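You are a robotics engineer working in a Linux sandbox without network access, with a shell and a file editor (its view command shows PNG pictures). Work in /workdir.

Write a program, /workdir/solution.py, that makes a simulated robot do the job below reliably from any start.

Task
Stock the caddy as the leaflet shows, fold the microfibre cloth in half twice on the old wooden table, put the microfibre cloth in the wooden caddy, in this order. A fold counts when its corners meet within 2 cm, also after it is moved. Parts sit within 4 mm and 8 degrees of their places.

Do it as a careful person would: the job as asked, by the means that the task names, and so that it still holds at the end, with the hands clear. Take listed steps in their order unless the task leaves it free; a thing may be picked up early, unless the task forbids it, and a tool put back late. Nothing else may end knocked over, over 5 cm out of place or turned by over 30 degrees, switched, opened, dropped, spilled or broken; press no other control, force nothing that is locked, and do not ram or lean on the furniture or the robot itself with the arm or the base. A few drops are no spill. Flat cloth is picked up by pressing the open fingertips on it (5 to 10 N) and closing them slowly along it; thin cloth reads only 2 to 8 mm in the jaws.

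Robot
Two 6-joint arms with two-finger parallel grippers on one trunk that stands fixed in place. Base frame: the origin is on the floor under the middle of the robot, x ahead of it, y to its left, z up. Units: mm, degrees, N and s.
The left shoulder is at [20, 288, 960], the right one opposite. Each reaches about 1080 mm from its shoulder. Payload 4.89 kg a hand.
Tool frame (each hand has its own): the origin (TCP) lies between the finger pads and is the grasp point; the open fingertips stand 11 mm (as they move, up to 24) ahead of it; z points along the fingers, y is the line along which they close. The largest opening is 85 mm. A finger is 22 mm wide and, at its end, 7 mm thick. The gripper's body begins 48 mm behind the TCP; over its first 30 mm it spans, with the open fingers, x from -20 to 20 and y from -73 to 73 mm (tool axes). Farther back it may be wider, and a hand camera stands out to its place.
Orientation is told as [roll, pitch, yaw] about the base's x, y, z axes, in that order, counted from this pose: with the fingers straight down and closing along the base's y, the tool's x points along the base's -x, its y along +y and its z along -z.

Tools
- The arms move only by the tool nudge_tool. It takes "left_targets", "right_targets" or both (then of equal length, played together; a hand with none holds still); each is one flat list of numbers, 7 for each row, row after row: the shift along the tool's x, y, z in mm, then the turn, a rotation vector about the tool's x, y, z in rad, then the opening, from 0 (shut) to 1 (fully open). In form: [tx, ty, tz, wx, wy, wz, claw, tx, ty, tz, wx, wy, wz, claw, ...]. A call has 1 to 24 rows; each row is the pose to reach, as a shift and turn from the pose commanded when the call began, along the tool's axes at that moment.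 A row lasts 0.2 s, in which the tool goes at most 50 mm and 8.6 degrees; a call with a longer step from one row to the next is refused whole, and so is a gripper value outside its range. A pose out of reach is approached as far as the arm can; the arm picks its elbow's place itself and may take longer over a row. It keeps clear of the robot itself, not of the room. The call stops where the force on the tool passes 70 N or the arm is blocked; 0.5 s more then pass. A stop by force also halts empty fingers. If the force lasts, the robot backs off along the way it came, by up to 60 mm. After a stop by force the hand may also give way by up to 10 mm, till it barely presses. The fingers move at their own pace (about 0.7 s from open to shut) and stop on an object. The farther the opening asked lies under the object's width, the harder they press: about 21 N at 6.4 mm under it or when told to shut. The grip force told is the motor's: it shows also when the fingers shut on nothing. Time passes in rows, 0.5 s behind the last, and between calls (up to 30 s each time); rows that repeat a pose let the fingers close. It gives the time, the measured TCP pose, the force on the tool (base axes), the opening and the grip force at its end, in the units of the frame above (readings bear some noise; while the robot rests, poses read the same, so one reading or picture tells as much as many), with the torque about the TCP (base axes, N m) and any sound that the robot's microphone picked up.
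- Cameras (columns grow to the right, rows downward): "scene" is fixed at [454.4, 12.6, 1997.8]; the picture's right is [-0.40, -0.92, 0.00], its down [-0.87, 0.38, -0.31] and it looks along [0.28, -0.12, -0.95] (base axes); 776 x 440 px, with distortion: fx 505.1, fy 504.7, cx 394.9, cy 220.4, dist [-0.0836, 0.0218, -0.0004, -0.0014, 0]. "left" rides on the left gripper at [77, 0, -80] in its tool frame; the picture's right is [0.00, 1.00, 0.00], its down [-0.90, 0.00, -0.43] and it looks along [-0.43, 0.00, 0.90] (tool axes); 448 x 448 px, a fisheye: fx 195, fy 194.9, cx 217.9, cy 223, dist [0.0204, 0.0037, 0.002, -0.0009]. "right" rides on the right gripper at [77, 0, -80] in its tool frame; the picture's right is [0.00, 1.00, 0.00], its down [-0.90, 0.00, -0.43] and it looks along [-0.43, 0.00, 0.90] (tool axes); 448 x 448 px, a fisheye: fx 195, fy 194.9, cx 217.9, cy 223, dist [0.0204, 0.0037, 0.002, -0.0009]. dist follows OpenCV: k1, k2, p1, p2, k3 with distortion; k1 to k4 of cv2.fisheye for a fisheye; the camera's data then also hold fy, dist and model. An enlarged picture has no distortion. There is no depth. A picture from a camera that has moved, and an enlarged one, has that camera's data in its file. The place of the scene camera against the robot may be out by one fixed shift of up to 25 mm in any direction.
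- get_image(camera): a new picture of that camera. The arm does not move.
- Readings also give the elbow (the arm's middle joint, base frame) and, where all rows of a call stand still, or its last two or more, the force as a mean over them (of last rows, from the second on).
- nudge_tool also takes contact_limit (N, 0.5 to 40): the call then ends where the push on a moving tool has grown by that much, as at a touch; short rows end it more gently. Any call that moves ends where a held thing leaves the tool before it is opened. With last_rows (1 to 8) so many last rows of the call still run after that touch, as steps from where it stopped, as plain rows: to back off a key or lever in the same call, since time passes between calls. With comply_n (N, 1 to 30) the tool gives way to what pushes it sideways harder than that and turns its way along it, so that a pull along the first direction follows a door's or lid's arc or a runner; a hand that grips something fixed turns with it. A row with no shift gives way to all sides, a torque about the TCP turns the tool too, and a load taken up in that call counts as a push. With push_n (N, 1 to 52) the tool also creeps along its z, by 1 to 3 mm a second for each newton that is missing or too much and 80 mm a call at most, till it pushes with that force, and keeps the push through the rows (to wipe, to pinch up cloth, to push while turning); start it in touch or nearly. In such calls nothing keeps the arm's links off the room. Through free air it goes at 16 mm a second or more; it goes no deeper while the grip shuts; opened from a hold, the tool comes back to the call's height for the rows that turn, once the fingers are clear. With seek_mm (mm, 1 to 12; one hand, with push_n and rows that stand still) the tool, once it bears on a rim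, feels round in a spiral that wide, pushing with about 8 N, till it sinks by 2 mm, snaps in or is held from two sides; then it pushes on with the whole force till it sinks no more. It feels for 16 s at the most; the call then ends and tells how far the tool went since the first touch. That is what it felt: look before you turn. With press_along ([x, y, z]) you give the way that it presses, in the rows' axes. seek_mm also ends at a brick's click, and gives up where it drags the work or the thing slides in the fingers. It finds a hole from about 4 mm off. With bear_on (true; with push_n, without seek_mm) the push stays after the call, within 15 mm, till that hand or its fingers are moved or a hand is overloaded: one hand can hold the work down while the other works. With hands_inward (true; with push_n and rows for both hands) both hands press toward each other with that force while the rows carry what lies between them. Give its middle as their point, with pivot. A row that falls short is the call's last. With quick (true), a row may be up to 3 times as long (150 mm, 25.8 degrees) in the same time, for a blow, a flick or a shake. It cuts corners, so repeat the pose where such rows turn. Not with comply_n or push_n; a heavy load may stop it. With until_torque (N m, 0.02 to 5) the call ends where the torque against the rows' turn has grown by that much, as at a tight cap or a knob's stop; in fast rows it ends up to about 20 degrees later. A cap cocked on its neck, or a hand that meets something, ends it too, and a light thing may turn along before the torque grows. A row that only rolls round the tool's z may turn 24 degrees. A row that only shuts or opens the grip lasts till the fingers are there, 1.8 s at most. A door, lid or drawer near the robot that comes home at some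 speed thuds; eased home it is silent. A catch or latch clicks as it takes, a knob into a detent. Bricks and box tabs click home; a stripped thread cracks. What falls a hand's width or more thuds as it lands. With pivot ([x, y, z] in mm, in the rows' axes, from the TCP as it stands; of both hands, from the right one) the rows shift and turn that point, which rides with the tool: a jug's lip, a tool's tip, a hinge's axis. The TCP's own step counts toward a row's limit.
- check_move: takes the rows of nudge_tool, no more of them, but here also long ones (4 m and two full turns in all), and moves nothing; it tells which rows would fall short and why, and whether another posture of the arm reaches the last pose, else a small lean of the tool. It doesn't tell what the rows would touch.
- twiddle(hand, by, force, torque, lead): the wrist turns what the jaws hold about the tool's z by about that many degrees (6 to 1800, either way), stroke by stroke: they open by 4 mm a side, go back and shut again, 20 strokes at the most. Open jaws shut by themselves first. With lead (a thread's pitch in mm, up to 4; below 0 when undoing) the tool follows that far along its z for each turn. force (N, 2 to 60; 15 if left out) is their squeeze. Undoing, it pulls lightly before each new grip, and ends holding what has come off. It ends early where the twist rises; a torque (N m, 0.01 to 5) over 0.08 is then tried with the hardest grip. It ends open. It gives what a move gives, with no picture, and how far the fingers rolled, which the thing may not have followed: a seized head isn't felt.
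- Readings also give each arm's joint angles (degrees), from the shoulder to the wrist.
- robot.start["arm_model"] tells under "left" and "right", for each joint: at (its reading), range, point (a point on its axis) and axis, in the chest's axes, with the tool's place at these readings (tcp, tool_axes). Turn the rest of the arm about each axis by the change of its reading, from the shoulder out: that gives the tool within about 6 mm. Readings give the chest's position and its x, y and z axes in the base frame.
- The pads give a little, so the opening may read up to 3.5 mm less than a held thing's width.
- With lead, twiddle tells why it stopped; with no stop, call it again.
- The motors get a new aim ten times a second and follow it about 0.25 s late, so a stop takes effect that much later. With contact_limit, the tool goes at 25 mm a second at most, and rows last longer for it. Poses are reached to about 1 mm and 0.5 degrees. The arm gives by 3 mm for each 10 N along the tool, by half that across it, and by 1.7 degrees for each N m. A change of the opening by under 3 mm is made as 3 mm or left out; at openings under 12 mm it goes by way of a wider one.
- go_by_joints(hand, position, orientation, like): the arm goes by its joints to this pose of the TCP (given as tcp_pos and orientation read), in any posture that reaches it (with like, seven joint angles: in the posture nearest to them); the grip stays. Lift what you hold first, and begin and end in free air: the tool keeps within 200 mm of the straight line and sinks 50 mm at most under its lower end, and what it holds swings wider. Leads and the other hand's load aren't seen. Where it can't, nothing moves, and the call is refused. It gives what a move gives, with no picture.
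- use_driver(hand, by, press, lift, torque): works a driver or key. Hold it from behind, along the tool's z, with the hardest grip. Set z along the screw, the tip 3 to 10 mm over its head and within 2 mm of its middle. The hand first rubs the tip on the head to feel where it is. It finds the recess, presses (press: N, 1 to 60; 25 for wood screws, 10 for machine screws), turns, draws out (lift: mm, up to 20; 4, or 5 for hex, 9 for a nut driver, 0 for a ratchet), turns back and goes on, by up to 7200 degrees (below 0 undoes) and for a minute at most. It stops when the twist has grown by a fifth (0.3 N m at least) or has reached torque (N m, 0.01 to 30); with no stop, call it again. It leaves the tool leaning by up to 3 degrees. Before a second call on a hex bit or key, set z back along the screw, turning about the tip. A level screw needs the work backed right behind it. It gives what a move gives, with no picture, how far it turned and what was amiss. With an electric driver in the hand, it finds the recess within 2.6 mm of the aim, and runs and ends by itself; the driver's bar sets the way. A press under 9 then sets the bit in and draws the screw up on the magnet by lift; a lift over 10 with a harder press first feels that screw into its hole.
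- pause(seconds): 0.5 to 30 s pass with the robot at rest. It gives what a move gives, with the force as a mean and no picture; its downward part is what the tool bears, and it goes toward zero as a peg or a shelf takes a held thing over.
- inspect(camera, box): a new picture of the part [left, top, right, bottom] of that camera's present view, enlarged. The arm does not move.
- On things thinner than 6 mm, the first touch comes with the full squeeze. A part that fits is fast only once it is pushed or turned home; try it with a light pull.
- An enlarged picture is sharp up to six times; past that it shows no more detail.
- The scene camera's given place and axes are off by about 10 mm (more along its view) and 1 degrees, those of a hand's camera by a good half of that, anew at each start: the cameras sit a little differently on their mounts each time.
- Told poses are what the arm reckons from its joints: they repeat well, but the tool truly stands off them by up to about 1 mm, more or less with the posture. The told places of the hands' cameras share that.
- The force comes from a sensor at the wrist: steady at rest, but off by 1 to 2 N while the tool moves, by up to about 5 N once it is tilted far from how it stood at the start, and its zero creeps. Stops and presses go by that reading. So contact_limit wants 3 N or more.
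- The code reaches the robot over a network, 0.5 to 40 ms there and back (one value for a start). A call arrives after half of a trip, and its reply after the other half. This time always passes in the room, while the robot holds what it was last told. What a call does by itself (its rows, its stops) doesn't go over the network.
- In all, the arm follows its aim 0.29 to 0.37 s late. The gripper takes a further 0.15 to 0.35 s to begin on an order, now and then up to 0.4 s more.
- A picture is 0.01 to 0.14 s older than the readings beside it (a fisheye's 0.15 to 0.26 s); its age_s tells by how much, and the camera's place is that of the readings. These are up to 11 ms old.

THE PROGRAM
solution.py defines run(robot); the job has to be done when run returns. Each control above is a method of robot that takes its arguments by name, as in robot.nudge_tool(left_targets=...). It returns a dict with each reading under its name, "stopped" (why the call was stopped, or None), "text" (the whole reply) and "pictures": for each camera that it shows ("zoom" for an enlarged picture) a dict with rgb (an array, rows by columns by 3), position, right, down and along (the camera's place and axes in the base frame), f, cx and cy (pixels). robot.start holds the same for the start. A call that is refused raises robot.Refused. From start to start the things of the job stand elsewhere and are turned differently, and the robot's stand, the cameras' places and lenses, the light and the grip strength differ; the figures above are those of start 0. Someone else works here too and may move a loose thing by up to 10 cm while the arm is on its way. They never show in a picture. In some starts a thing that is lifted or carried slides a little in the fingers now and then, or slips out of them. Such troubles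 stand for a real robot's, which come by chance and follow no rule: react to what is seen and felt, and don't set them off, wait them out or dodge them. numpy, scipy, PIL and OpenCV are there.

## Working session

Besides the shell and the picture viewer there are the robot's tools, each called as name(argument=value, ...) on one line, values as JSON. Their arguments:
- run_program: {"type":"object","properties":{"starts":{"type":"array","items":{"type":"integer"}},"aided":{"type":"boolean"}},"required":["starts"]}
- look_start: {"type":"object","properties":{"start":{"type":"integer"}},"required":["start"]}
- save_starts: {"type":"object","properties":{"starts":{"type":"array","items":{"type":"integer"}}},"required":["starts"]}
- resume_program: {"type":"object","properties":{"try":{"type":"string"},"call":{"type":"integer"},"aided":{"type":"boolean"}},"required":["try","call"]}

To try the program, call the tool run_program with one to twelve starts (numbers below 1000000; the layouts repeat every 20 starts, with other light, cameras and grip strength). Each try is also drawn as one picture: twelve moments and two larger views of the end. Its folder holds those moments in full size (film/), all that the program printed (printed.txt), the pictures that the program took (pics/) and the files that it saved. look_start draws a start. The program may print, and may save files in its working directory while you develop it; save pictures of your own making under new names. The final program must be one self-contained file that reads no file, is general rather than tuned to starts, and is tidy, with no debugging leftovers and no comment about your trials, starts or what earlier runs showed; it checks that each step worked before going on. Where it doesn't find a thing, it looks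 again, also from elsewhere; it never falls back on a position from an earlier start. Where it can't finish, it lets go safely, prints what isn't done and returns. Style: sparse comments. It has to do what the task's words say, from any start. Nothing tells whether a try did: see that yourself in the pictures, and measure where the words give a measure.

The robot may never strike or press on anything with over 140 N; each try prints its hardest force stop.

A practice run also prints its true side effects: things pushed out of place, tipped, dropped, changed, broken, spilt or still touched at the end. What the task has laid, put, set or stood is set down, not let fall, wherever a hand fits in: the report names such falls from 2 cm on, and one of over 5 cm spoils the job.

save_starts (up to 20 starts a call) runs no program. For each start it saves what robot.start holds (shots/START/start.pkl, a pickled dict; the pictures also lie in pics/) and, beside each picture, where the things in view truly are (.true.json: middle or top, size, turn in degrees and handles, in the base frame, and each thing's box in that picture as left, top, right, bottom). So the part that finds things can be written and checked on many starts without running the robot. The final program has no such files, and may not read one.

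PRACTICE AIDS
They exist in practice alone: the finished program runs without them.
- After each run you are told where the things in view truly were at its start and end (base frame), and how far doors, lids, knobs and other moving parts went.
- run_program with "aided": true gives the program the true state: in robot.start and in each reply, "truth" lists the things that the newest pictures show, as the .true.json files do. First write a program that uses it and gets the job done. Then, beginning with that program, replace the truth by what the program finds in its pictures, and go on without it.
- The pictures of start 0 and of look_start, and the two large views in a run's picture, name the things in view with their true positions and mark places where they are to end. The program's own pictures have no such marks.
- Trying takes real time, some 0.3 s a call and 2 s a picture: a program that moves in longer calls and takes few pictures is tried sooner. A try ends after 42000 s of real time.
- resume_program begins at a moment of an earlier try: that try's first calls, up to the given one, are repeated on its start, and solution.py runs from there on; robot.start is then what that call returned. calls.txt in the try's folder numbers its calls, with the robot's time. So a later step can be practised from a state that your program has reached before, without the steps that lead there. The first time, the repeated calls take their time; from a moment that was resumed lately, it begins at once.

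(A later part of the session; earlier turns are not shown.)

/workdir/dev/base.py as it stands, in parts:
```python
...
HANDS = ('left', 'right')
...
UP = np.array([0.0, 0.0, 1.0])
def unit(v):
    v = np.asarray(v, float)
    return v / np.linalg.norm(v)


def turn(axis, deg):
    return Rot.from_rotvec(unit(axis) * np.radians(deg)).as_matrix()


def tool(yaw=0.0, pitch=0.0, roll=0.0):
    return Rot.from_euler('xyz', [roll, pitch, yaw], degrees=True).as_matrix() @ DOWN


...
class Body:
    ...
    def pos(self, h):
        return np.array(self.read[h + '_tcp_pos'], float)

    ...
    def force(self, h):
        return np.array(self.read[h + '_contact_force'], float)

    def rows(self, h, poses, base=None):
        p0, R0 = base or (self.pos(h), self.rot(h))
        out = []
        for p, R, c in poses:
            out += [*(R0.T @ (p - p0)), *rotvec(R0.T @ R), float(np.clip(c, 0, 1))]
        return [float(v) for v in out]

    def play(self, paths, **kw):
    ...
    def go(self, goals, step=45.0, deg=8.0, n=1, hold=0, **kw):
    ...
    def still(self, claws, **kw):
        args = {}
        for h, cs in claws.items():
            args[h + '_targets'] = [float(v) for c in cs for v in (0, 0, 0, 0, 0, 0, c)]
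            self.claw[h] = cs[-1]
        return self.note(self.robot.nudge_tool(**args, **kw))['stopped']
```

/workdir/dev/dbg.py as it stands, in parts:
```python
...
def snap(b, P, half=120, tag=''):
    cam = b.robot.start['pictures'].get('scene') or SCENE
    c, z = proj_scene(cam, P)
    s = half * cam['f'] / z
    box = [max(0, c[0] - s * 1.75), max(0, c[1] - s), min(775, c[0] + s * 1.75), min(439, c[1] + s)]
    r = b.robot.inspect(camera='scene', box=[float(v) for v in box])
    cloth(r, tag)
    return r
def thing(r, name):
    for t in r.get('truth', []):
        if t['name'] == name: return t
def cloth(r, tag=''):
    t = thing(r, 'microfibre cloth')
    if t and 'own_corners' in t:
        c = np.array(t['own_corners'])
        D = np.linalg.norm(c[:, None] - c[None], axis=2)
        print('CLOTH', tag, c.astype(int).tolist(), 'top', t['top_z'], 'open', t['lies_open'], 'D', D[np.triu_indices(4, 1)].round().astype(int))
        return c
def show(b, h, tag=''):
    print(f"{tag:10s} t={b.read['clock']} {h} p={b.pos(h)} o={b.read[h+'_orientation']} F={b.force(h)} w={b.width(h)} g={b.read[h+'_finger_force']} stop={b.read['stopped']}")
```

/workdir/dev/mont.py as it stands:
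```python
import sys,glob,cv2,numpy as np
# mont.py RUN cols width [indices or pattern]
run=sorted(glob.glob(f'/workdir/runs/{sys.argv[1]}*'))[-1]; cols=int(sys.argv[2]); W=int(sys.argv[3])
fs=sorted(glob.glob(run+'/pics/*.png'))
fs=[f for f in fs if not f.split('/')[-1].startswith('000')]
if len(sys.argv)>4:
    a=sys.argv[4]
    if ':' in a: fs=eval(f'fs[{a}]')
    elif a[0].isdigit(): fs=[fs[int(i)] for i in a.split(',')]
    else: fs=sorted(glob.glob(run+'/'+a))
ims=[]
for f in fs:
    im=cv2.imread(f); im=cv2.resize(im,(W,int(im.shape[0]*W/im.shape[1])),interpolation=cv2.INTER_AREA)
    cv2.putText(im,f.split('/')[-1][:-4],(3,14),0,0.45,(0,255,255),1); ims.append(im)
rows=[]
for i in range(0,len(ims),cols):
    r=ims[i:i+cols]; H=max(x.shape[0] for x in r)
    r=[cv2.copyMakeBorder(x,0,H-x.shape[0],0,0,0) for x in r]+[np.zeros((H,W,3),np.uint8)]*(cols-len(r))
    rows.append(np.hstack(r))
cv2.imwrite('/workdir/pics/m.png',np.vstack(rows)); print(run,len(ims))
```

```bash
cd /workdir; grep -v '^left_\|^right\|^chest' runs/003*/printed.txt; python3 dev/mont.py 003 3 520
```

```text
above      t=7.1 left p=[639.5 470.6 781.6] o=[0.0, 0.0, 0.0] F=[-0.3 -0.2 -0.3] w=85.1 g=0.0 stop=None
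touch      t=10.2 left p=[640.4 470.2 760.7] o=[0.0, 0.0, 0.0] F=[-0.1 -0.3  1. ] w=85.1 g=0.5 stop=stopped in row 13 (left hand): the force on the tool changed by as much as was asked; the commanded pose now lies on the row's line, as far along as the tool got
CLOTH  [[569, 336, 754], [604, 15, 753], [926, 43, 754], [891, 365, 753]] top 756.0 open 1.0 D [323 462 323 323 453 324]
above      t=11.8 left p=[639.6 469.8 782.1] o=[0.0, 0.0, 0.0] F=[-0.4  0.4 -0.4] w=64.4 g=0.0 stop=None
touch      t=14.2 left p=[639.9 469.9 767.7] o=[0.0, 0.0, 0.0] F=[-0.5  0.   0.8] w=64.4 g=0.0 stop=stopped in row 9 (left hand): the force on the tool changed by as much as was asked; the commanded pose now lies on the row's line, as far along as the tool got
above      t=15.8 left p=[640.  470.  781.8] o=[0.0, 0.0, 0.0] F=[-0.3  0.2 -0.8] w=42.4 g=0.0 stop=None
touch      t=17.8 left p=[640.4 470.1 772.1] o=[0.0, 0.0, 0.0] F=[-0.1  0.1  0.4] w=42.4 g=0.1 stop=stopped in row 7 (left hand): the force on the tool changed by as much as was asked; the commanded pose now lies on the row's line, as far along as the tool got
CLOTH  [[569, 336, 754], [604, 15, 753], [926, 43, 754], [891, 365, 753]] top 756.0 open 1.0 D [323 462 323 323 453 324]
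above      t=19.4 left p=[639.5 469.5 781.3] o=[0.0, 0.0, 0.0] F=[-0.2  0.7 -0.7] w=21.3 g=0.0 stop=None
touch      t=21.2 left p=[639.9 469.4 774. ] o=[0.0, 0.0, 0.0] F=[ 0.  -0.2  0.5] w=21.3 g=0.1 stop=stopped in row 6 (left hand): the force on the tool changed by as much as was asked; the commanded pose now lies on the row's line, as far along as the tool got
above      t=22.8 left p=[640.3 470.1 781.2] o=[0.0, 0.0, 0.0] F=[-0.8  0.1 -0.7] w=0.0 g=24.6 stop=None
touch      t=24.6 left p=[640.5 470.8 773.9] o=[0.0, 0.0, 0.0] F=[-0.4 -0.4  1. ] w=0.0 g=24.7 stop=stopped in row 7 (left hand): the force on the tool changed by as much as was asked; the commanded pose now lies on the row's line, as far along as the tool got
CLOTH  [[569, 336, 754], [604, 15, 753], [926, 43, 754], [891, 365, 753]] top 756.0 open 1.0 D [323 462 323 323 453 324]
clock: 24.6
left joints allow a turn about the tool's z of: [150.0, -190.0]
stopped in row 7 (left hand): the force on the tool changed by as much as was asked; the commanded pose now lies on the row's line, as far along as the tool got
real 17.3109450340271
[569. 336. 754.]
touch      t=31.5 left p=[593.6 310.9 775.5] o=[0.1, 0.1, 90.0] F=[0.  0.1 1.9] w=42.8 g=0.1 stop=stopped in row 10 (left hand): the force on the tool changed by as much as was asked; the commanded pose now lies on the row's line, as far along as the tool got
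CLOTH  [[569, 336, 753], [604, 15, 753], [926, 43, 754], [891, 365, 753]] top 756.0 open 1.0 D [323 462 323 323 453 324]
pinch      t=37.9 left p=[595.4 311.1 777. ] o=[-0.4, 0.1, 90.1] F=[1.9 0.4 6.6] w=4.8 g=20.4 stop=None
clock: 37.9
left joints allow a turn about the tool's z of: [260.0, -80.0]
CLOTH  [[591, 336, 753], [599, 19, 753], [920, 56, 753], [867, 376, 753]] top 770.0 open 0.99 D [317 432 279 323 446 324]
lift       t=39.5 left p=[594.1 311.1 813.6] o=[0.0, 0.1, 90.1] F=[ 0.1 -0.2 -1. ] w=4.8 g=20.6 stop=None
CLOTH  [[591, 336, 790], [593, 23, 753], [915, 61, 753], [859, 380, 753]] top 807.0 open 0.97 D [315 427 274 324 445 324]
lift       t=41.4 left p=[654.4 310.6 873.9] o=[0.0, 0.1, 90.1] F=[-0.5 -0.1 -0.8] w=4.8 g=19.9 stop=None
CLOTH  [[652, 336, 850], [594, 58, 753], [914, 61, 753], [860, 380, 753]] top 867.0 open 0.85 D [300 392 234 320 418 324]
real 66.9693660736084
/workdir/runs/003_start7 8
```

View /workdir/pics/m.png

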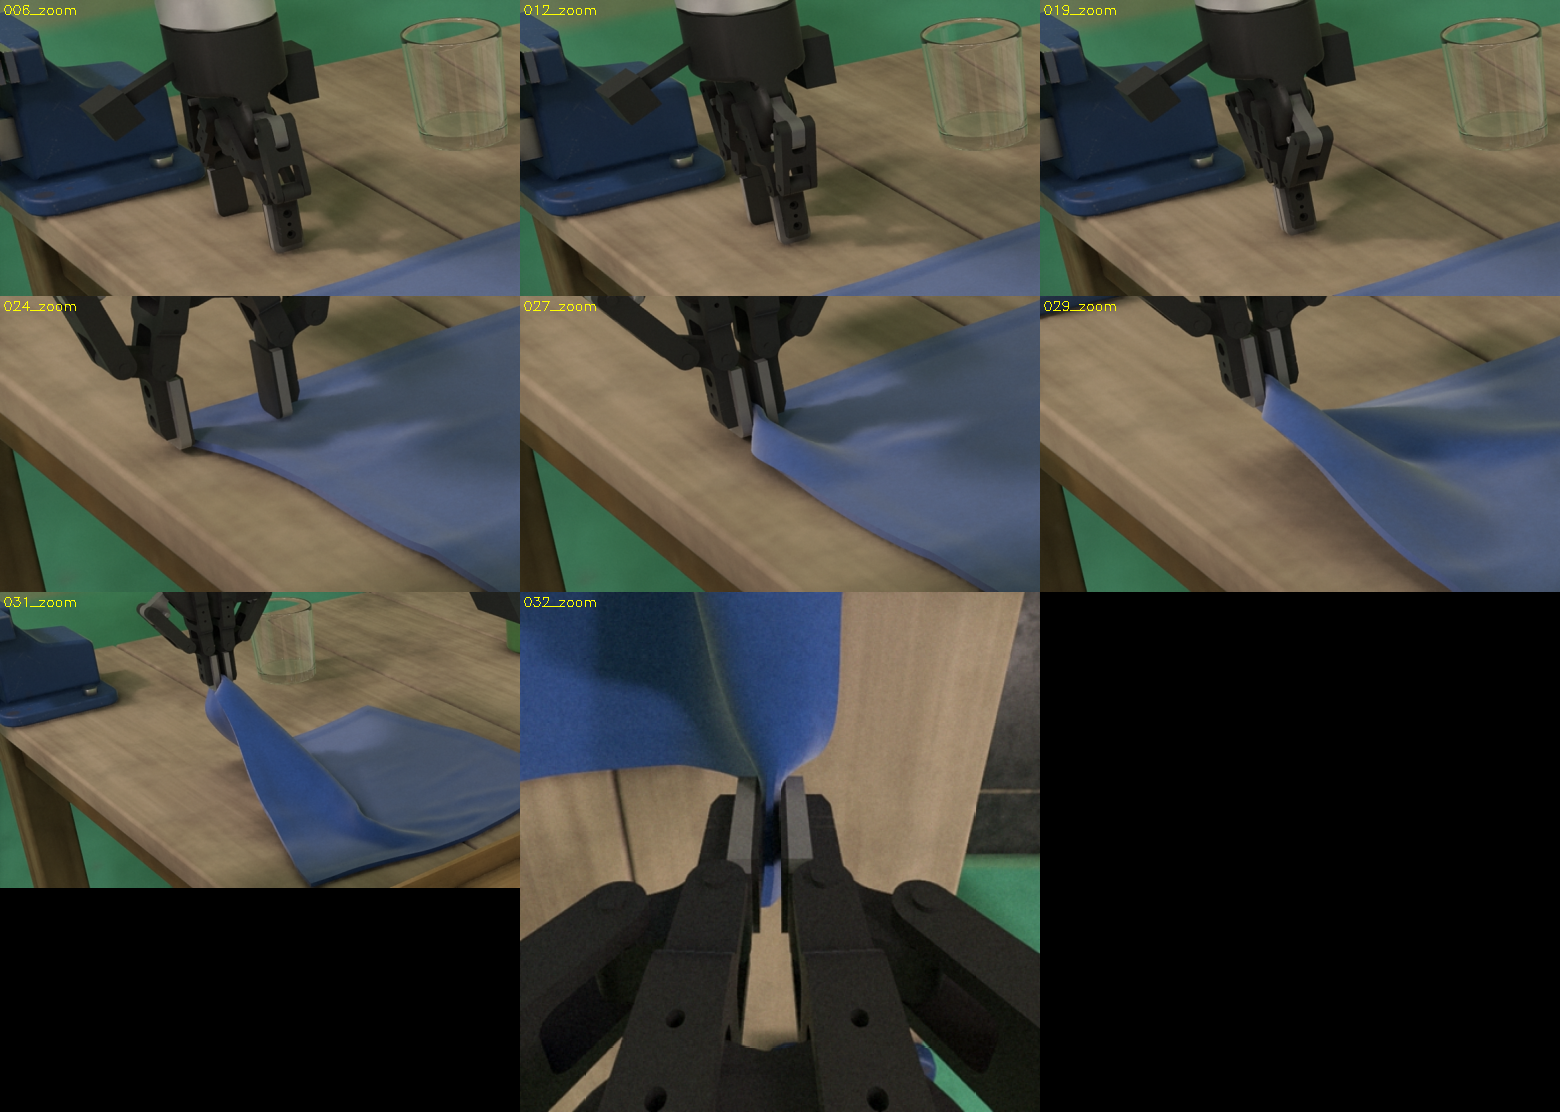

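```bash
cd /workdir
cat >> dev/dbg.py <<'EOF'
def sortc(c):
    c=np.array(c); m=c.mean(0)
    f=lambda sx,sy: c[np.argmax(sx*(c[:,0]-m[0])+sy*(c[:,1]-m[1]))]
    return f(-1,1),f(-1,-1),f(1,-1),f(1,1)  # nl nr fr fl
def Z(p,z): return np.array([p[0],p[1],z],float)
def both(b,tag=''):
    for h in HANDS: show(b,h,tag)
def pinch(b, spots, op=0.5, z=779, n=7, rows=12):
    b.go({h:(Z(p,z+40),R,op) for h,(p,R) in spots.items()})
    b.go({h:(Z(p,z),R,op) for h,(p,R) in spots.items()}, step=12)
    b.still({h:[op]*3+list(np.linspace(op,0,rows))+[0]*3 for h in spots}, push_n=n)
    for h in spots: show(b,h,'pinch')
EOF
cat > dev/e2.py <<'EOF'

def run(robot):
    b = Body(robot)
    t0=time.time()
    nl,nr,fr,fl = sortc(thing(robot.start, 'microfibre cloth')['own_corners'])
    N=(nl+nr)/2; F=(fl+fr)/2; u=unit(Z(F-N,0)); v=np.cross(UP,u); yaw=np.degrees(np.arctan2(u[1],u[0]))
    pn=N+u*35; pf=F-u*35
    Rl=tool(yaw); Rr=tool(yaw)
    b.go({'left':(Z(pf,1000),Rl,.5)})
    b.go({'right':(Z(pn,1000),Rr,.5)}); both(b)
    pinch(b,{'left':(pf,Rl),'right':(pn,Rr)})
    M=(N+F)/2
    snap(b,Z(M,800),150,'pinched')
    b.go({'left':(Z(pf,860),),'right':(Z(pn,860),)},step=15)
    snap(b,Z(M,830),150,'half')
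    b.go({'left':(Z(pf,935),),'right':(Z(pn,935),)},step=15)
    snap(b,Z(M,850),150,'up')
    def seg(pts):
        b.play({h:[(Z(p+v*s,z),R,0) for s,z in pts] for h,p,R in (('left',pf,Rl),('right',pn,Rr))})
    seg([(s,935-max(0,s-20)*0.9) for s in np.linspace(10,100,10)])
    snap(b,Z(M+v*50,830),150,'lay1')
    seg([(s,max(782,935-max(0,s-20)*0.9)) for s in np.linspace(110,200,10)])
    snap(b,Z(M+v*110,800),150,'lay2')
    b.still({h:[0.1,0.2,0.3,0.4,0.4,0.4] for h in HANDS})
    snap(b,Z(M+v*110,800),150,'open')
    b.go({h:(b.pos(h)+[0,0,150],) for h in HANDS},step=25)
    snap(b,Z(M+v*110,760),130,'done')
    robot.get_image(camera='left')
    print('real', time.time()-t0)
EOF
cat dev/base.py dev/dbg.py dev/e2.py > solution.py
```

```text
(no output)
```

run_program(starts=[10], aided=true)

```text
start 10: the program ran to its end; ended at 31 s after 19 calls; force stops 0; side effects: none; picture: runs/004_start10/film.png
truly, at the start (base frame, mm): wooden caddy middle [647.0, -142.0, 765.0], turned -94.0 degrees; orange screw jar middle [500.0, -357.0, 780.0], turned 4.0 degrees; green grease tub middle [593.0, -309.0, 776.0], turned -87.0 degrees; blue cleaner can middle [942.0, -284.0, 806.0], turned -117.0 degrees; yellow oil bottle middle [750.0, -327.0, 801.0], turned -107.0 degrees; small black torch middle [821.0, -343.0, 809.0], turned 50.0 degrees; red round brush middle [695.0, -335.0, 803.0], turned -109.0 degrees; microfibre cloth middle [701.0, 159.0, 753.0], its own corners [[510.0, 299.0, 754.0], [561.0, -20.0, 753.0], [880.0, 24.0, 754.0], [831.0, 343.0, 753.0]], 100% lying open; old wooden table top [840.0, 200.0, 750.0], turned -90.0 degrees; wooden caddy top [593.0, -138.0, 756.0], turned -94.0 degrees
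truly, at the end (base frame, mm): wooden caddy middle [647.0, -142.0, 765.0], turned -94.0 degrees; orange screw jar middle [500.0, -357.0, 780.0], turned 4.0 degrees; green grease tub middle [593.0, -309.0, 776.0], turned -87.0 degrees; blue cleaner can middle [942.0, -284.0, 806.0], turned -117.0 degrees; yellow oil bottle middle [750.0, -327.0, 801.0], turned -107.0 degrees; small black torch middle [821.0, -343.0, 809.0], turned 50.0 degrees; red round brush middle [695.0, -335.0, 803.0], turned -109.0 degrees; microfibre cloth middle [682.0, 292.0, 756.0], its own corners [[524.0, 197.0, 753.0], [533.0, 189.0, 759.0], [850.0, 230.0, 760.0], [843.0, 235.0, 753.0]], 53% lying open; old wooden table top [840.0, 200.0, 750.0], turned -90.0 degrees; wooden caddy top [593.0, -138.0, 756.0], turned -94.0 degrees; tumbler middle [750.0, 550.0, 796.0], turned -90.0 degrees; oil can middle [1050.0, 450.0, 843.0], turned -70.0 degrees; vice jaw middle [440.0, 680.0, 820.0], slid to 0.0 (shut 0.0, open 80.0); vice screw bar middle [365.0, 680.0, 796.0], turned to 0.0 degrees (shut 0.0, open 200.0); leaflet middle [1043.0, 24.0, 883.0], turned -81.0 degrees
truly, parts that move: vice jaw slides from 0 (shut) to 80 (open) mm: 0 at the start, 0 to 0 on the way, 0 at the end; vice screw bar turns from 0 (shut) to 200 (open) degrees: 0 at the start, 0 to 0 on the way, 0 at the end
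           t=5.3 left p=[ 820.3  178.5 1000.1] o=[0.1, 0.1, 7.9] F=[0.5 0.  0.3] w=42.4 g=0.1 stop=None
           t=5.3 right p=[ 570.7  144.5 1000.5] o=[-0.3, 0.0, 7.7] F=[ 0.5 -0.4  0.1] w=42.4 g=0.1 stop=None
pinch      t=17.7 left p=[821.4 178.9 777.4] o=[-0.1, 0.0, 7.6] F=[-1.9  0.8  8.1] w=4.8 g=27.5 stop=None
pinch      t=17.7 right p=[570.6 144.6 776.6] o=[0.2, -0.1, 8.1] F=[ 1.  -1.3  6.2] w=6.4 g=15.0 stop=None
CLOTH pinched [[513, 280, 755], [559, -1, 753], [879, 43, 754], [833, 324, 753]] top 779.0 open 0.91 D [285 436 323 323 425 285]
CLOTH half [[518, 240, 754], [552, 42, 753], [871, 83, 753], [838, 283, 753]] top 851.0 open 0.64 D [201 386 323 322 374 203]
CLOTH up [[530, 156, 771], [539, 141, 769], [856, 191, 768], [849, 195, 768]] top 927.0 open 0.08 D [ 18 328 321 321 315   8]
CLOTH lay1 [[526, 186, 753], [536, 169, 756], [854, 215, 760], [845, 221, 753]] top 856.0 open 0.28 D [ 20 329 321 321 313  13]
CLOTH lay2 [[522, 205, 753], [532, 198, 759], [851, 241, 760], [843, 246, 753]] top 778.0 open 0.5 D [ 14 331 324 322 315  12]
CLOTH open [[524, 197, 753], [533, 189, 759], [850, 230, 760], [843, 235, 753]] top 770.0 open 0.52 D [ 13 328 321 320 313  11]
CLOTH done [[524, 197, 753], [533, 189, 759], [850, 230, 760], [843, 235, 753]] top 769.0 open 0.53 D [ 13 328 321 320 313  11]
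real 114.87107872962952
```

```bash
cd /workdir; python3 dev/mont.py 004 3 520
```

```text
/workdir/runs/004_start10 8
```

View /workdir/pics/m.png

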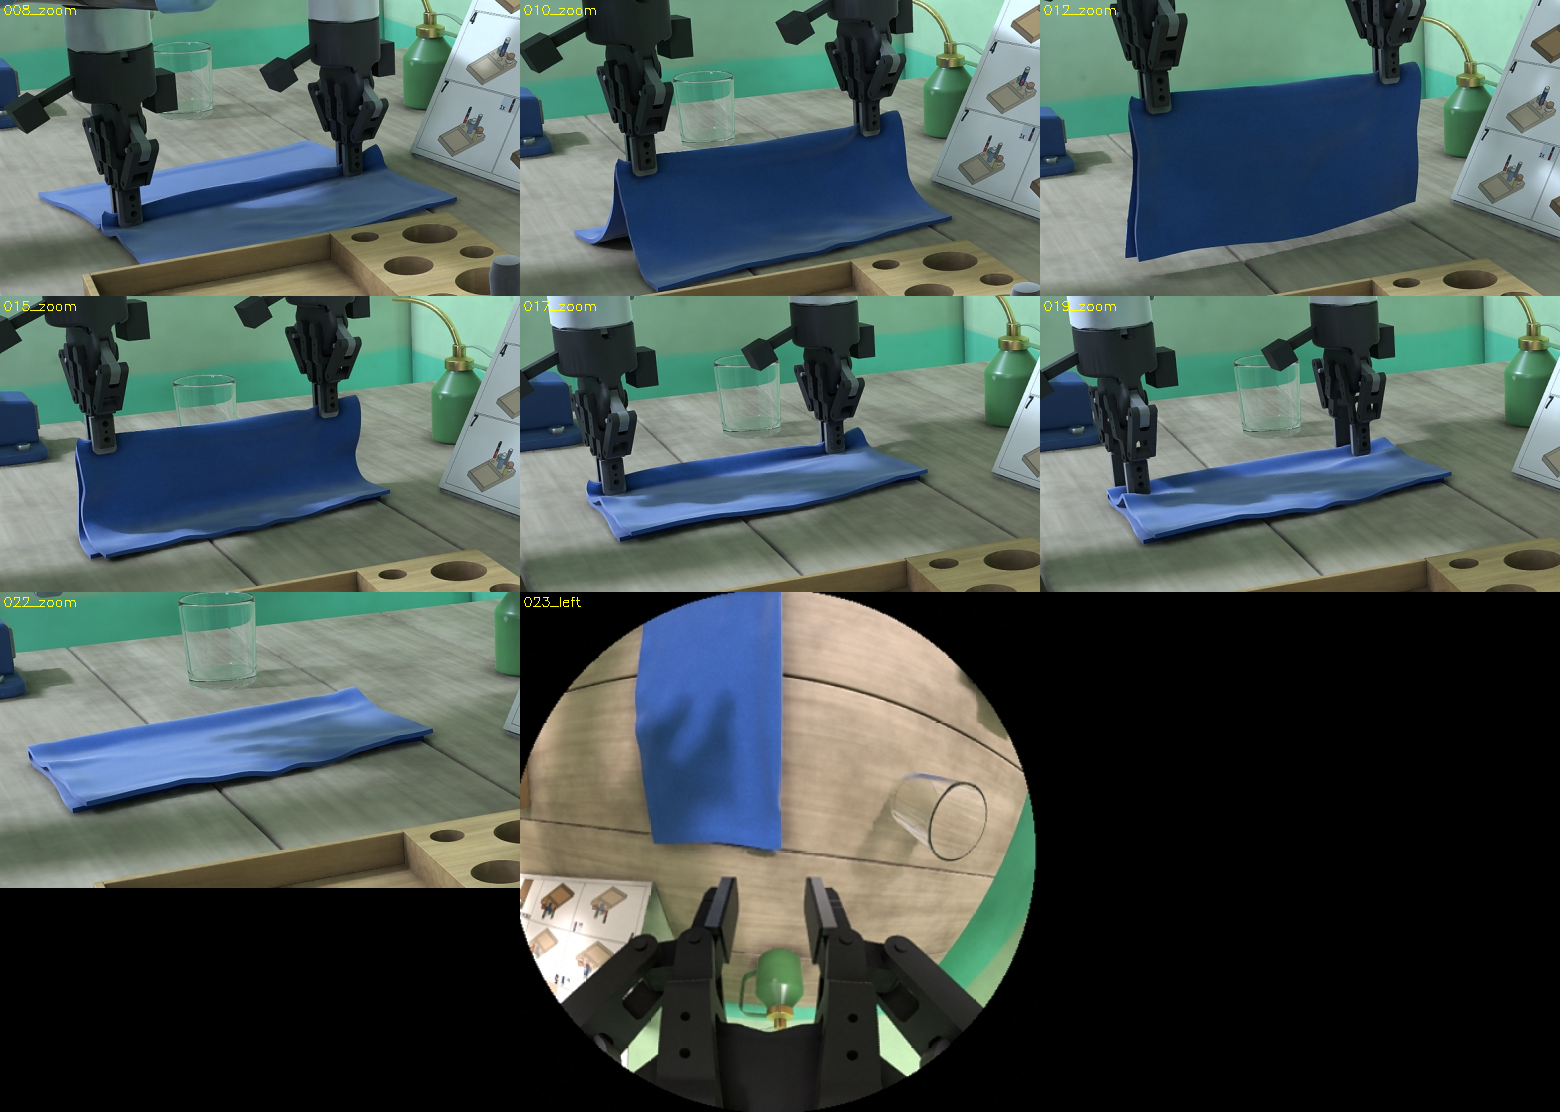

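```bash
cd /workdir
cat >> dev/dbg.py <<'EOF'
def resume(robot):
    global SCENE
    r=robot.pause(seconds=0.5)
    s=robot.get_image(camera='scene')
    SCENE=s['pictures']['scene']
    robot.start=dict(r); robot.start['pictures']=s['pictures']; robot.start['truth']=s.get('truth')
    return Body(robot)
EOF
cat > dev/e3.py <<'EOF'

def run(robot):
    b = resume(robot)
    c=cloth(robot.start)
    c=c[np.argsort(c[:,0])]
    N=c[:2].mean(0); F=c[2:].mean(0); u=unit(Z(F-N,0)); v=np.cross(UP,u); yaw=np.degrees(np.arctan2(u[1],u[0]))
    M=(N+F)/2+v*78
    b.go({'right':([520,-250,1000],tool(),1)})
    h='left'; R=tool(yaw-90)
    b.go({h:(Z(M,900),R,.6)})
    pinch(b,{h:(M,R)},op=0.6,z=783)
    snap(b,Z(M,800),120,'pinched')
    b.go({h:(Z(M,860),)},step=15)
    snap(b,Z(M,830),120,'half')
    b.go({h:(Z(M,935),)},step=15)
    snap(b,Z(M,850),120,'up')
    show(b,h)
    def seg(pts):
        b.play({h:[(Z(M+u*s,z),R,0) for s,z in pts]})
    seg([(s,935-max(0,s-20)*0.9) for s in np.linspace(10,100,10)])
    snap(b,Z(M+u*50,830),120,'lay1')
    seg([(s,max(792,935-max(0,s-20)*0.9)) for s in np.linspace(110,180,8)])
    snap(b,Z(M+u*110,800),120,'lay2')
    b.still({h:[0.1,0.2,0.3,0.4,0.4,0.4]})
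    b.go({h:(b.pos(h)+[0,0,150],)},step=25)
    snap(b,Z(M+u*110,760),100,'done')
    robot.get_image(camera='left')
EOF
cat dev/base.py dev/dbg.py dev/e3.py > solution.py; tail -3 runs/004*/calls.txt
```

```text
17 30.5 s nudge_tool
18 30.6 s inspect
19 30.6 s get_image
```

resume_program(try="004_start10", call=21, aided=true)

```text
refused: call: 1 to 19 in that try
```

```bash
cd /workdir; python3 dev/mont.py 005 3 520 1:7
```

```text
Traceback (most recent call last):
  File "/workdir/dev/mont.py", line 3, in <module>
    run=sorted(glob.glob(f'/workdir/runs/{sys.argv[1]}*'))[-1]; cols=int(sys.argv[2]); W=int(sys.argv[3])
        ~~~~~~~~~~~~~~~~~~~~~~~~~~~~~~~~~~~~~~~~~~~~~~~~~~^^^^
IndexError: list index out of range
```

View /workdir/pics/m.png

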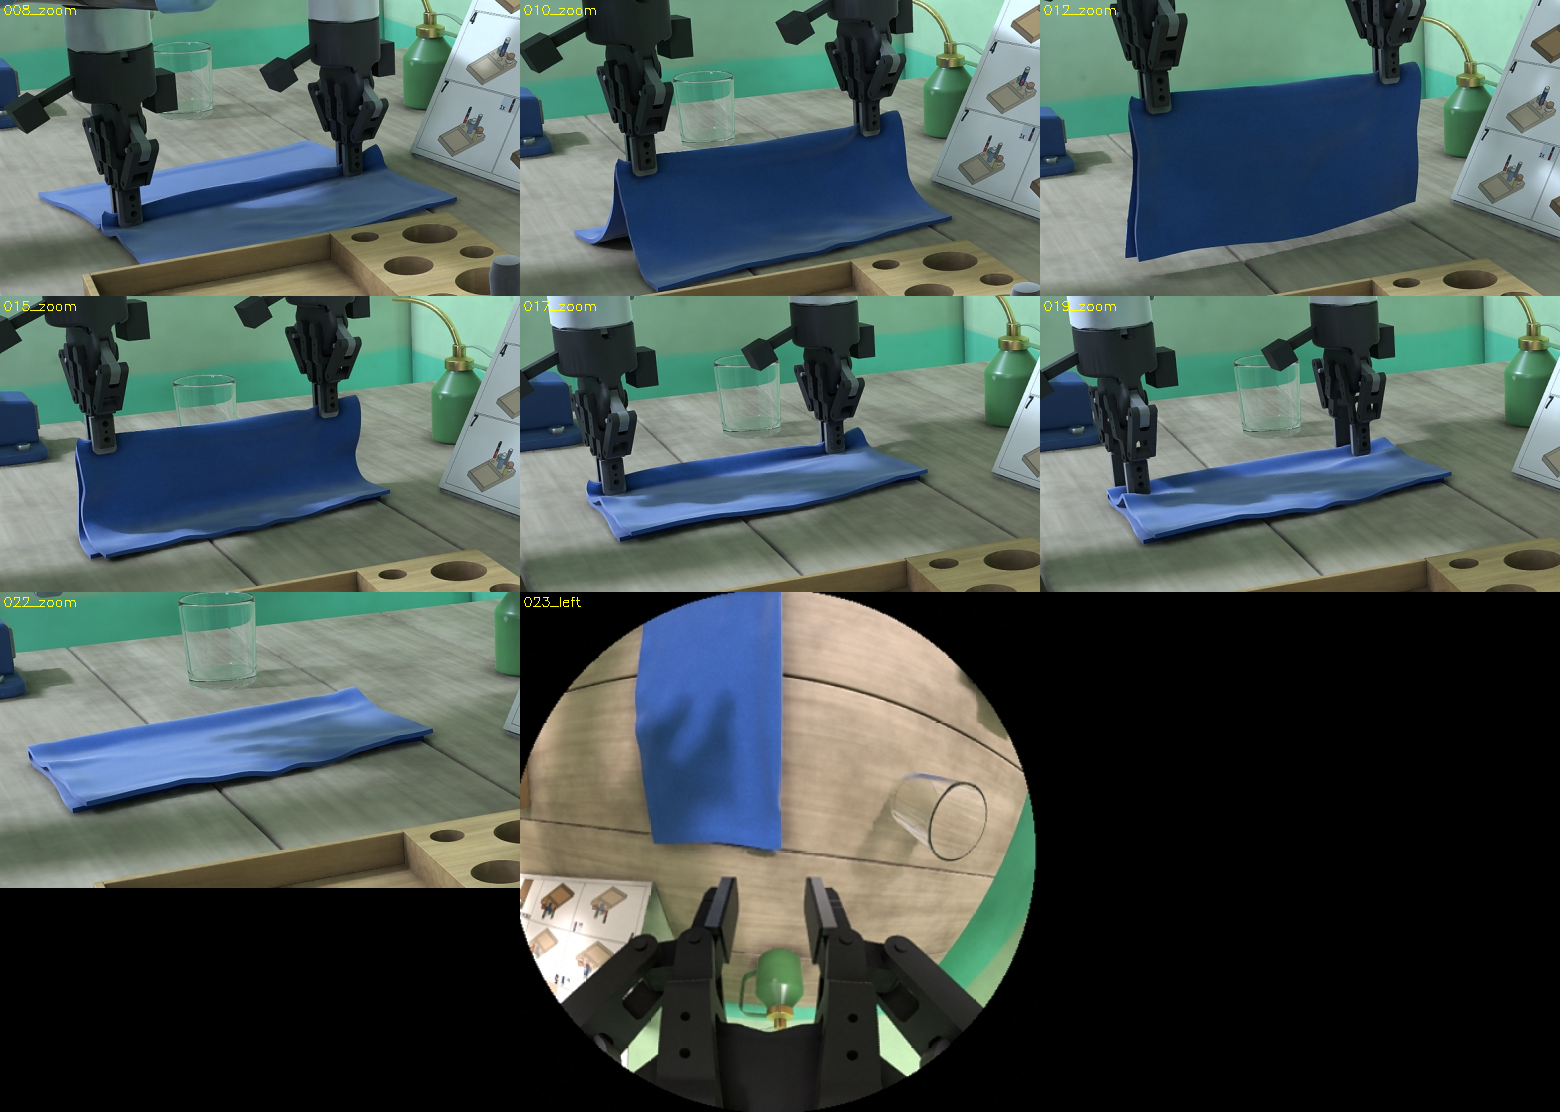

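resume_program(try="004_start10", call=19, aided=true)

```text
start 10: the program ran to its end; ended at 61 s after 20 calls; force stops 0; side effects: none; picture: runs/005_start10/film.png
truly, at the start (base frame, mm): wooden caddy middle [647.0, -142.0, 765.0], turned -94.0 degrees; orange screw jar middle [500.0, -357.0, 780.0], turned 4.0 degrees; green grease tub middle [593.0, -309.0, 776.0], turned -87.0 degrees; blue cleaner can middle [942.0, -284.0, 806.0], turned -117.0 degrees; yellow oil bottle middle [750.0, -327.0, 801.0], turned -107.0 degrees; small black torch middle [821.0, -343.0, 809.0], turned 50.0 degrees; red round brush middle [695.0, -335.0, 803.0], turned -109.0 degrees; microfibre cloth middle [701.0, 159.0, 753.0], its own corners [[510.0, 299.0, 754.0], [561.0, -20.0, 753.0], [880.0, 24.0, 754.0], [831.0, 343.0, 753.0]], 100% lying open; old wooden table top [840.0, 200.0, 750.0], turned -90.0 degrees; wooden caddy top [593.0, -138.0, 756.0], turned -94.0 degrees
truly, at the end (base frame, mm): wooden caddy middle [647.0, -142.0, 765.0], turned -94.0 degrees; orange screw jar middle [500.0, -357.0, 780.0], turned 4.0 degrees; green grease tub middle [593.0, -309.0, 776.0], turned -87.0 degrees; blue cleaner can middle [942.0, -284.0, 806.0], turned -117.0 degrees; yellow oil bottle middle [750.0, -327.0, 801.0], turned -107.0 degrees; small black torch middle [821.0, -343.0, 809.0], turned 50.0 degrees; red round brush middle [695.0, -335.0, 803.0], turned -109.0 degrees; microfibre cloth middle [802.0, 307.0, 762.0], its own corners [[722.0, 217.0, 753.0], [722.0, 217.0, 761.0], [759.0, 216.0, 753.0], [731.0, 234.0, 753.0]], 28% lying open; old wooden table top [840.0, 200.0, 750.0], turned -90.0 degrees; wooden caddy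 top [593.0, -138.0, 756.0], turned -94.0 degrees; oil can middle [1050.0, 450.0, 843.0], turned -70.0 degrees; tumbler middle [750.0, 550.0, 796.0], turned -90.0 degrees; leaflet middle [1043.0, 24.0, 883.0], turned -81.0 degrees
truly, parts that move: vice jaw slides from 0 (shut) to 80 (open) mm: 0 at the start, 0 to 0 on the way, 0 at the end; vice screw bar turns from 0 (shut) to 200 (open) degrees: 0 at the start, 0 to 0 on the way, 0 at the end
CLOTH  [[524, 197, 753], [533, 189, 759], [850, 230, 760], [843, 235, 753]] top 769.0 open 0.53 D [ 13 328 321 320 313  11]
pinch      t=47.6 left p=[677.9 290.  780.7] o=[0.1, -0.1, -82.7] F=[-0.1 -0.9  7.2] w=10.0 g=19.9 stop=None
CLOTH pinched [[543, 200, 753], [552, 192, 759], [829, 227, 760], [822, 232, 753]] top 793.0 open 0.46 D [ 13 287 281 279 273  11]
CLOTH half [[589, 198, 753], [598, 191, 758], [785, 219, 760], [777, 224, 753]] top 852.0 open 0.33 D [ 12 197 190 189 182  12]
CLOTH up [[688, 210, 767], [664, 210, 776], [725, 215, 775], [710, 230, 768]] top 930.0 open 0.09 D [26 38 30 61 51 22]
           t=51.3 left p=[678.  290.7 934.7] o=[-0.2, -0.4, -82.7] F=[-0.1  0.1 -1.1] w=9.6 g=18.9 stop=None
CLOTH lay1 [[716, 211, 753], [716, 210, 760], [754, 215, 753], [725, 229, 753]] top 859.0 open 0.17 D [ 7 38 20 39 22 32]
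CLOTH lay2 [[726, 218, 753], [726, 218, 761], [763, 216, 753], [735, 234, 753]] top 792.0 open 0.25 D [ 8 37 18 38 20 33]
CLOTH done [[722, 217, 753], [722, 217, 761], [759, 216, 753], [731, 234, 753]] top 781.0 open 0.28 D [ 8 37 19 38 21 33]
```

```bash
cd /workdir; ls runs/005*/pics | grep png | tr '\n' ' '; python3 dev/mont.py 005 3 450 -7:-1
```

```text
024_left.png 026_scene.png 034_zoom.png 036_zoom.png 038_zoom.png 041_zoom.png 043_zoom.png 047_zoom.png 048_left.png /workdir/runs/005_start10 6
```

View /workdir/pics/m.png

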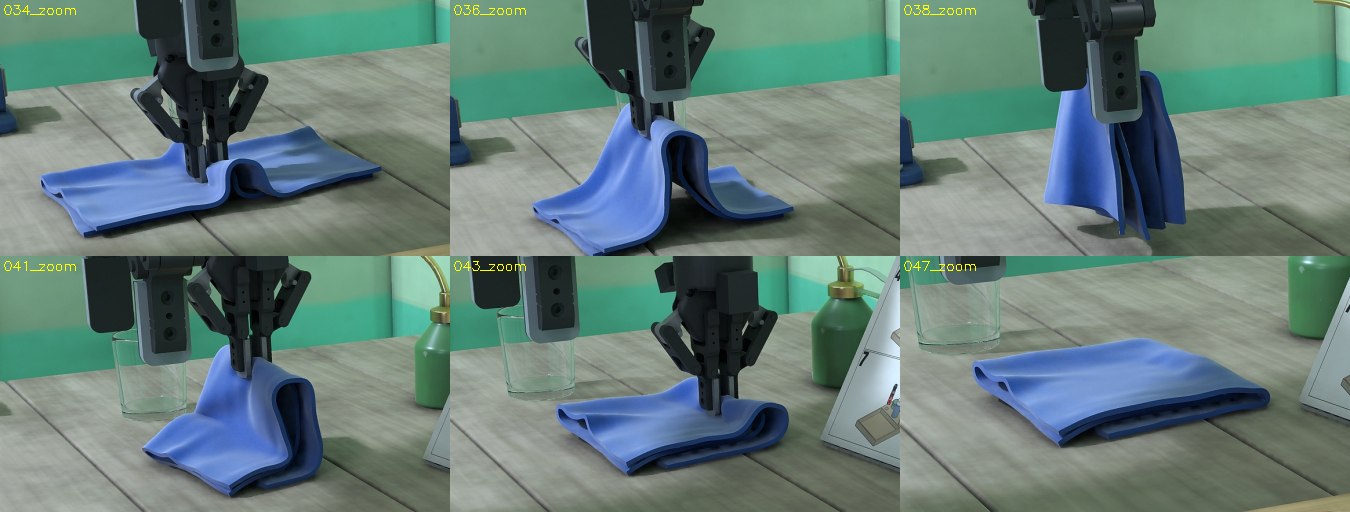

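```bash
cd /workdir
cat > dev/e4.py <<'EOF'

def run(robot):
    b = resume(robot)
    c=cloth(robot.start)
    c=c[np.argsort(c[:,0])]
    N=c[:2].mean(0); F=c[2:].mean(0); u=unit(Z(F-N,0)); v=np.cross(UP,u); yaw=np.degrees(np.arctan2(u[1],u[0]))
    M=(N+F)/2+v*78
    b.go({'left':(Z(M+v*120,950),tool(yaw-90),.6),'right':(Z(M-v*120,950),tool(yaw+90),.6)})
    both(b)
    for tilt in (0,5,10,15,20):
        for sep in (160,140,130,120,110,100,90,80):
            P={'left':(Z(M+v*sep/2,785),turn(u,-tilt)@tool(yaw-90),.6),'right':(Z(M-v*sep/2,785),turn(u,tilt)@tool(yaw+90),.6)}
            r=robot.check_move(**{h+'_targets':b.rows(h,[P[h]]) for h in HANDS})
            print(tilt,sep,r['text'][:260].replace('\n',' | '))
            if 'short' in r['text'] and 'would fall' in r['text']: break
EOF
cat dev/base.py dev/dbg.py dev/e4.py > solution.py
```

```text
(no output)
```

resume_program(try="004_start10", call=19, aided=true)

```text
start 10: the program ran to its end; ended at 36 s after 43 calls; force stops 0; side effects: none; picture: runs/006_start10/film.png
truly, at the start (base frame, mm): wooden caddy middle [647.0, -142.0, 765.0], turned -94.0 degrees; orange screw jar middle [500.0, -357.0, 780.0], turned 4.0 degrees; green grease tub middle [593.0, -309.0, 776.0], turned -87.0 degrees; blue cleaner can middle [942.0, -284.0, 806.0], turned -117.0 degrees; yellow oil bottle middle [750.0, -327.0, 801.0], turned -107.0 degrees; small black torch middle [821.0, -343.0, 809.0], turned 50.0 degrees; red round brush middle [695.0, -335.0, 803.0], turned -109.0 degrees; microfibre cloth middle [701.0, 159.0, 753.0], its own corners [[510.0, 299.0, 754.0], [561.0, -20.0, 753.0], [880.0, 24.0, 754.0], [831.0, 343.0, 753.0]], 100% lying open; old wooden table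 top [840.0, 200.0, 750.0], turned -90.0 degrees; wooden caddy top [593.0, -138.0, 756.0], turned -94.0 degrees
truly, at the end (base frame, mm): wooden caddy middle [647.0, -142.0, 765.0], turned -94.0 degrees; orange screw jar middle [500.0, -357.0, 780.0], turned 4.0 degrees; green grease tub middle [593.0, -309.0, 776.0], turned -87.0 degrees; blue cleaner can middle [942.0, -284.0, 806.0], turned -117.0 degrees; yellow oil bottle middle [750.0, -327.0, 801.0], turned -107.0 degrees; small black torch middle [821.0, -343.0, 809.0], turned 50.0 degrees; red round brush middle [695.0, -335.0, 803.0], turned -109.0 degrees; microfibre cloth middle [682.0, 292.0, 756.0], its own corners [[524.0, 197.0, 753.0], [533.0, 189.0, 759.0], [850.0, 230.0, 760.0], [843.0, 235.0, 753.0]], 53% lying open; old wooden table top [840.0, 200.0, 750.0], turned -90.0 degrees; wooden caddy top [593.0, -138.0, 756.0], turned -94.0 degrees; tumbler middle [750.0, 550.0, 796.0], turned -90.0 degrees; vice jaw middle [440.0, 680.0, 820.0], slid to 0.0 (shut 0.0, open 80.0); leaflet middle [1043.0, 24.0, 883.0], turned -81.0 degrees; oil can middle [1050.0, 450.0, 843.0], turned -70.0 degrees; vice screw bar middle [365.0, 680.0, 796.0], turned to 0.0 degrees (shut 0.0, open 200.0)
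truly, parts that move: vice jaw slides from 0 (shut) to 80 (open) mm: 0 at the start, 0 to 0 on the way, 0 at the end; vice screw bar turns from 0 (shut) to 200 (open) degrees: 0 at the start, 0 to 0 on the way, 0 at the end
CLOTH  [[524, 197, 753], [533, 189, 759], [850, 230, 760], [843, 235, 753]] top 769.0 open 0.53 D [ 13 328 321 320 313  11]
           t=35.2 left p=[662.9 409.3 949.9] o=[-0.1, 0.0, -82.8] F=[0.1 0.4 0.3] w=49.6 g=0.1 stop=None
           t=35.2 right p=[692.5 170.5 949.7] o=[0.3, 0.0, 97.0] F=[-0.4  0.2  0.3] w=51.6 g=0.1 stop=None
0 160 every row is in reach
0 140 every row is in reach
0 130 every row is in reach
0 120 every row is in reach
0 110 every row is in reach
0 100 every row is in reach
0 90 every row is in reach
0 80 every row is in reach
5 160 every row is in reach
5 140 every row is in reach
5 130 every row is in reach
5 120 every row is in reach
5 110 every row is in reach
5 100 every row is in reach
5 90 every row is in reach
5 80 every row is in reach
10 160 every row is in reach
10 140 every row is in reach
10 130 every row is in reach
10 120 every row is in reach
10 110 every row is in reach
10 100 every row is in reach
10 90 every row is in reach
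10 80 every row is in reach
15 160 every row is in reach
15 140 every row is in reach
15 130 every row is in reach
15 120 every row is in reach
15 110 every row is in reach
15 100 every row is in reach
15 90 every row is in reach
15 80 every row is in reach
20 160 every row is in reach
20 140 every row is in reach
20 130 every row is in reach
20 120 every row is in reach
20 110 every row is in reach
20 100 every row is in reach
20 90 every row is in reach
20 80 every row is in reach
```

```bash
cd /workdir; cat > dev/e4.py <<'EOF'

def run(robot):
    b = Body(robot)
    u=np.array([1.,0,0]); v=np.cross(UP,u); yaw=0
    M=np.array([680,100,0.])
    b.go({'left':(Z(M+v*120,950),tool(yaw-90),.6),'right':(Z(M-v*120,950),tool(yaw+90),.6)})
    for tilt in (0,6):
        def P(sep): return {'left':(Z(M+v*sep/2,950),turn(u,-tilt)@tool(yaw-90),.6),'right':(Z(M-v*sep/2,950),turn(u,tilt)@tool(yaw+90),.6)}
        b.go(P(170))
        print(b.go(P(80),step=2,contact_limit=3)); print(tilt,b.pos('left')-b.pos('right'),b.force('left'))
        print(b.read['text'][-300:])
        snap(b,Z(M,1050),170)
    b.go(P(200))
EOF
cat dev/base.py dev/dbg.py dev/e4.py > solution.py
```

```text
(no output)
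```

run_program(starts=[14])

```text
start 14: the program ran to its end; ended at 16 s after 8 calls; force stops 0; side effects: none; picture: runs/007_start14/film.png
truly, at the start (base frame, mm): wooden caddy middle [731.0, -183.0, 765.0], turned -88.0 degrees; orange screw jar middle [677.0, -357.0, 780.0], turned 96.0 degrees; green grease tub middle [589.0, -339.0, 776.0], turned -100.0 degrees; blue cleaner can middle [585.0, -440.0, 806.0], turned -61.0 degrees; yellow oil bottle middle [835.0, -401.0, 801.0], turned -178.0 degrees; small black torch middle [1026.0, -309.0, 809.0], turned 103.0 degrees; red round brush middle [744.0, -370.0, 803.0], turned -79.0 degrees; microfibre cloth middle [796.0, 116.0, 753.0], its own corners [[600.0, 249.0, 754.0], [663.0, -68.0, 753.0], [981.0, -12.0, 754.0], [918.0, 305.0, 753.0]], 100% lying open; old wooden table top [940.0, 150.0, 750.0], turned -90.0 degrees; wooden caddy top [677.0, -185.0, 756.0], turned -88.0 degrees
truly, at the end (base frame, mm): wooden caddy middle [731.0, -183.0, 765.0], turned -88.0 degrees; orange screw jar middle [677.0, -357.0, 780.0], turned 96.0 degrees; green grease tub middle [589.0, -339.0, 776.0], turned -100.0 degrees; blue cleaner can middle [585.0, -440.0, 806.0], turned -61.0 degrees; yellow oil bottle middle [835.0, -401.0, 801.0], turned -178.0 degrees; small black torch middle [1026.0, -309.0, 809.0], turned 103.0 degrees; red round brush middle [744.0, -370.0, 803.0], turned -79.0 degrees; microfibre cloth middle [796.0, 116.0, 753.0], its own corners [[600.0, 249.0, 754.0], [663.0, -68.0, 753.0], [981.0, -12.0, 754.0], [918.0, 305.0, 753.0]], 100% lying open; old wooden table top [940.0, 150.0, 750.0], turned -90.0 degrees; wooden caddy top [677.0, -185.0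, 756.0], turned -88.0 degrees; tumbler middle [850.0, 500.0, 796.0], turned -90.0 degrees
stopped in row 19 (left hand): the force on the tool changed by as much as was asked (hand on the other arm); the commanded pose now lies on the row's line, as far along as the tool got
0 [  0.8 105.1   0.7] [0.4 0.3 0. ]
[230.0, -110.0]
chest position: [-0.1, 0.2, 959.8]
chest axes: [[1.0, 0.0, 0.0], [0.0, 1.0, 0.0], [0.0, 0.0, 1.0]]
stopped in row 19 (left hand): the force on the tool changed by as much as was asked (hand on the other arm); the commanded pose now lies on the row's line, as far along as the tool got
stopped in row 23 (left hand): the force on the tool changed by as much as was asked (hand on the other arm); the commanded pose now lies on the row's line, as far along as the tool got
6 [ 0.1 86.9 -0.7] [0.1 0.  0.1]
[240.0, -110.0]
chest position: [-0.1, 0.2, 959.8]
chest axes: [[1.0, 0.0, 0.0], [0.0, 1.0, 0.0], [0.0, 0.0, 1.0]]
stopped in row 23 (left hand): the force on the tool changed by as much as was asked (hand on the other arm); the commanded pose now lies on the row's line, as far along as the tool got
```

```bash
cd /workdir; python3 dev/mont.py 007 2 600
```

```text
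/workdir/runs/007_start14 2
```

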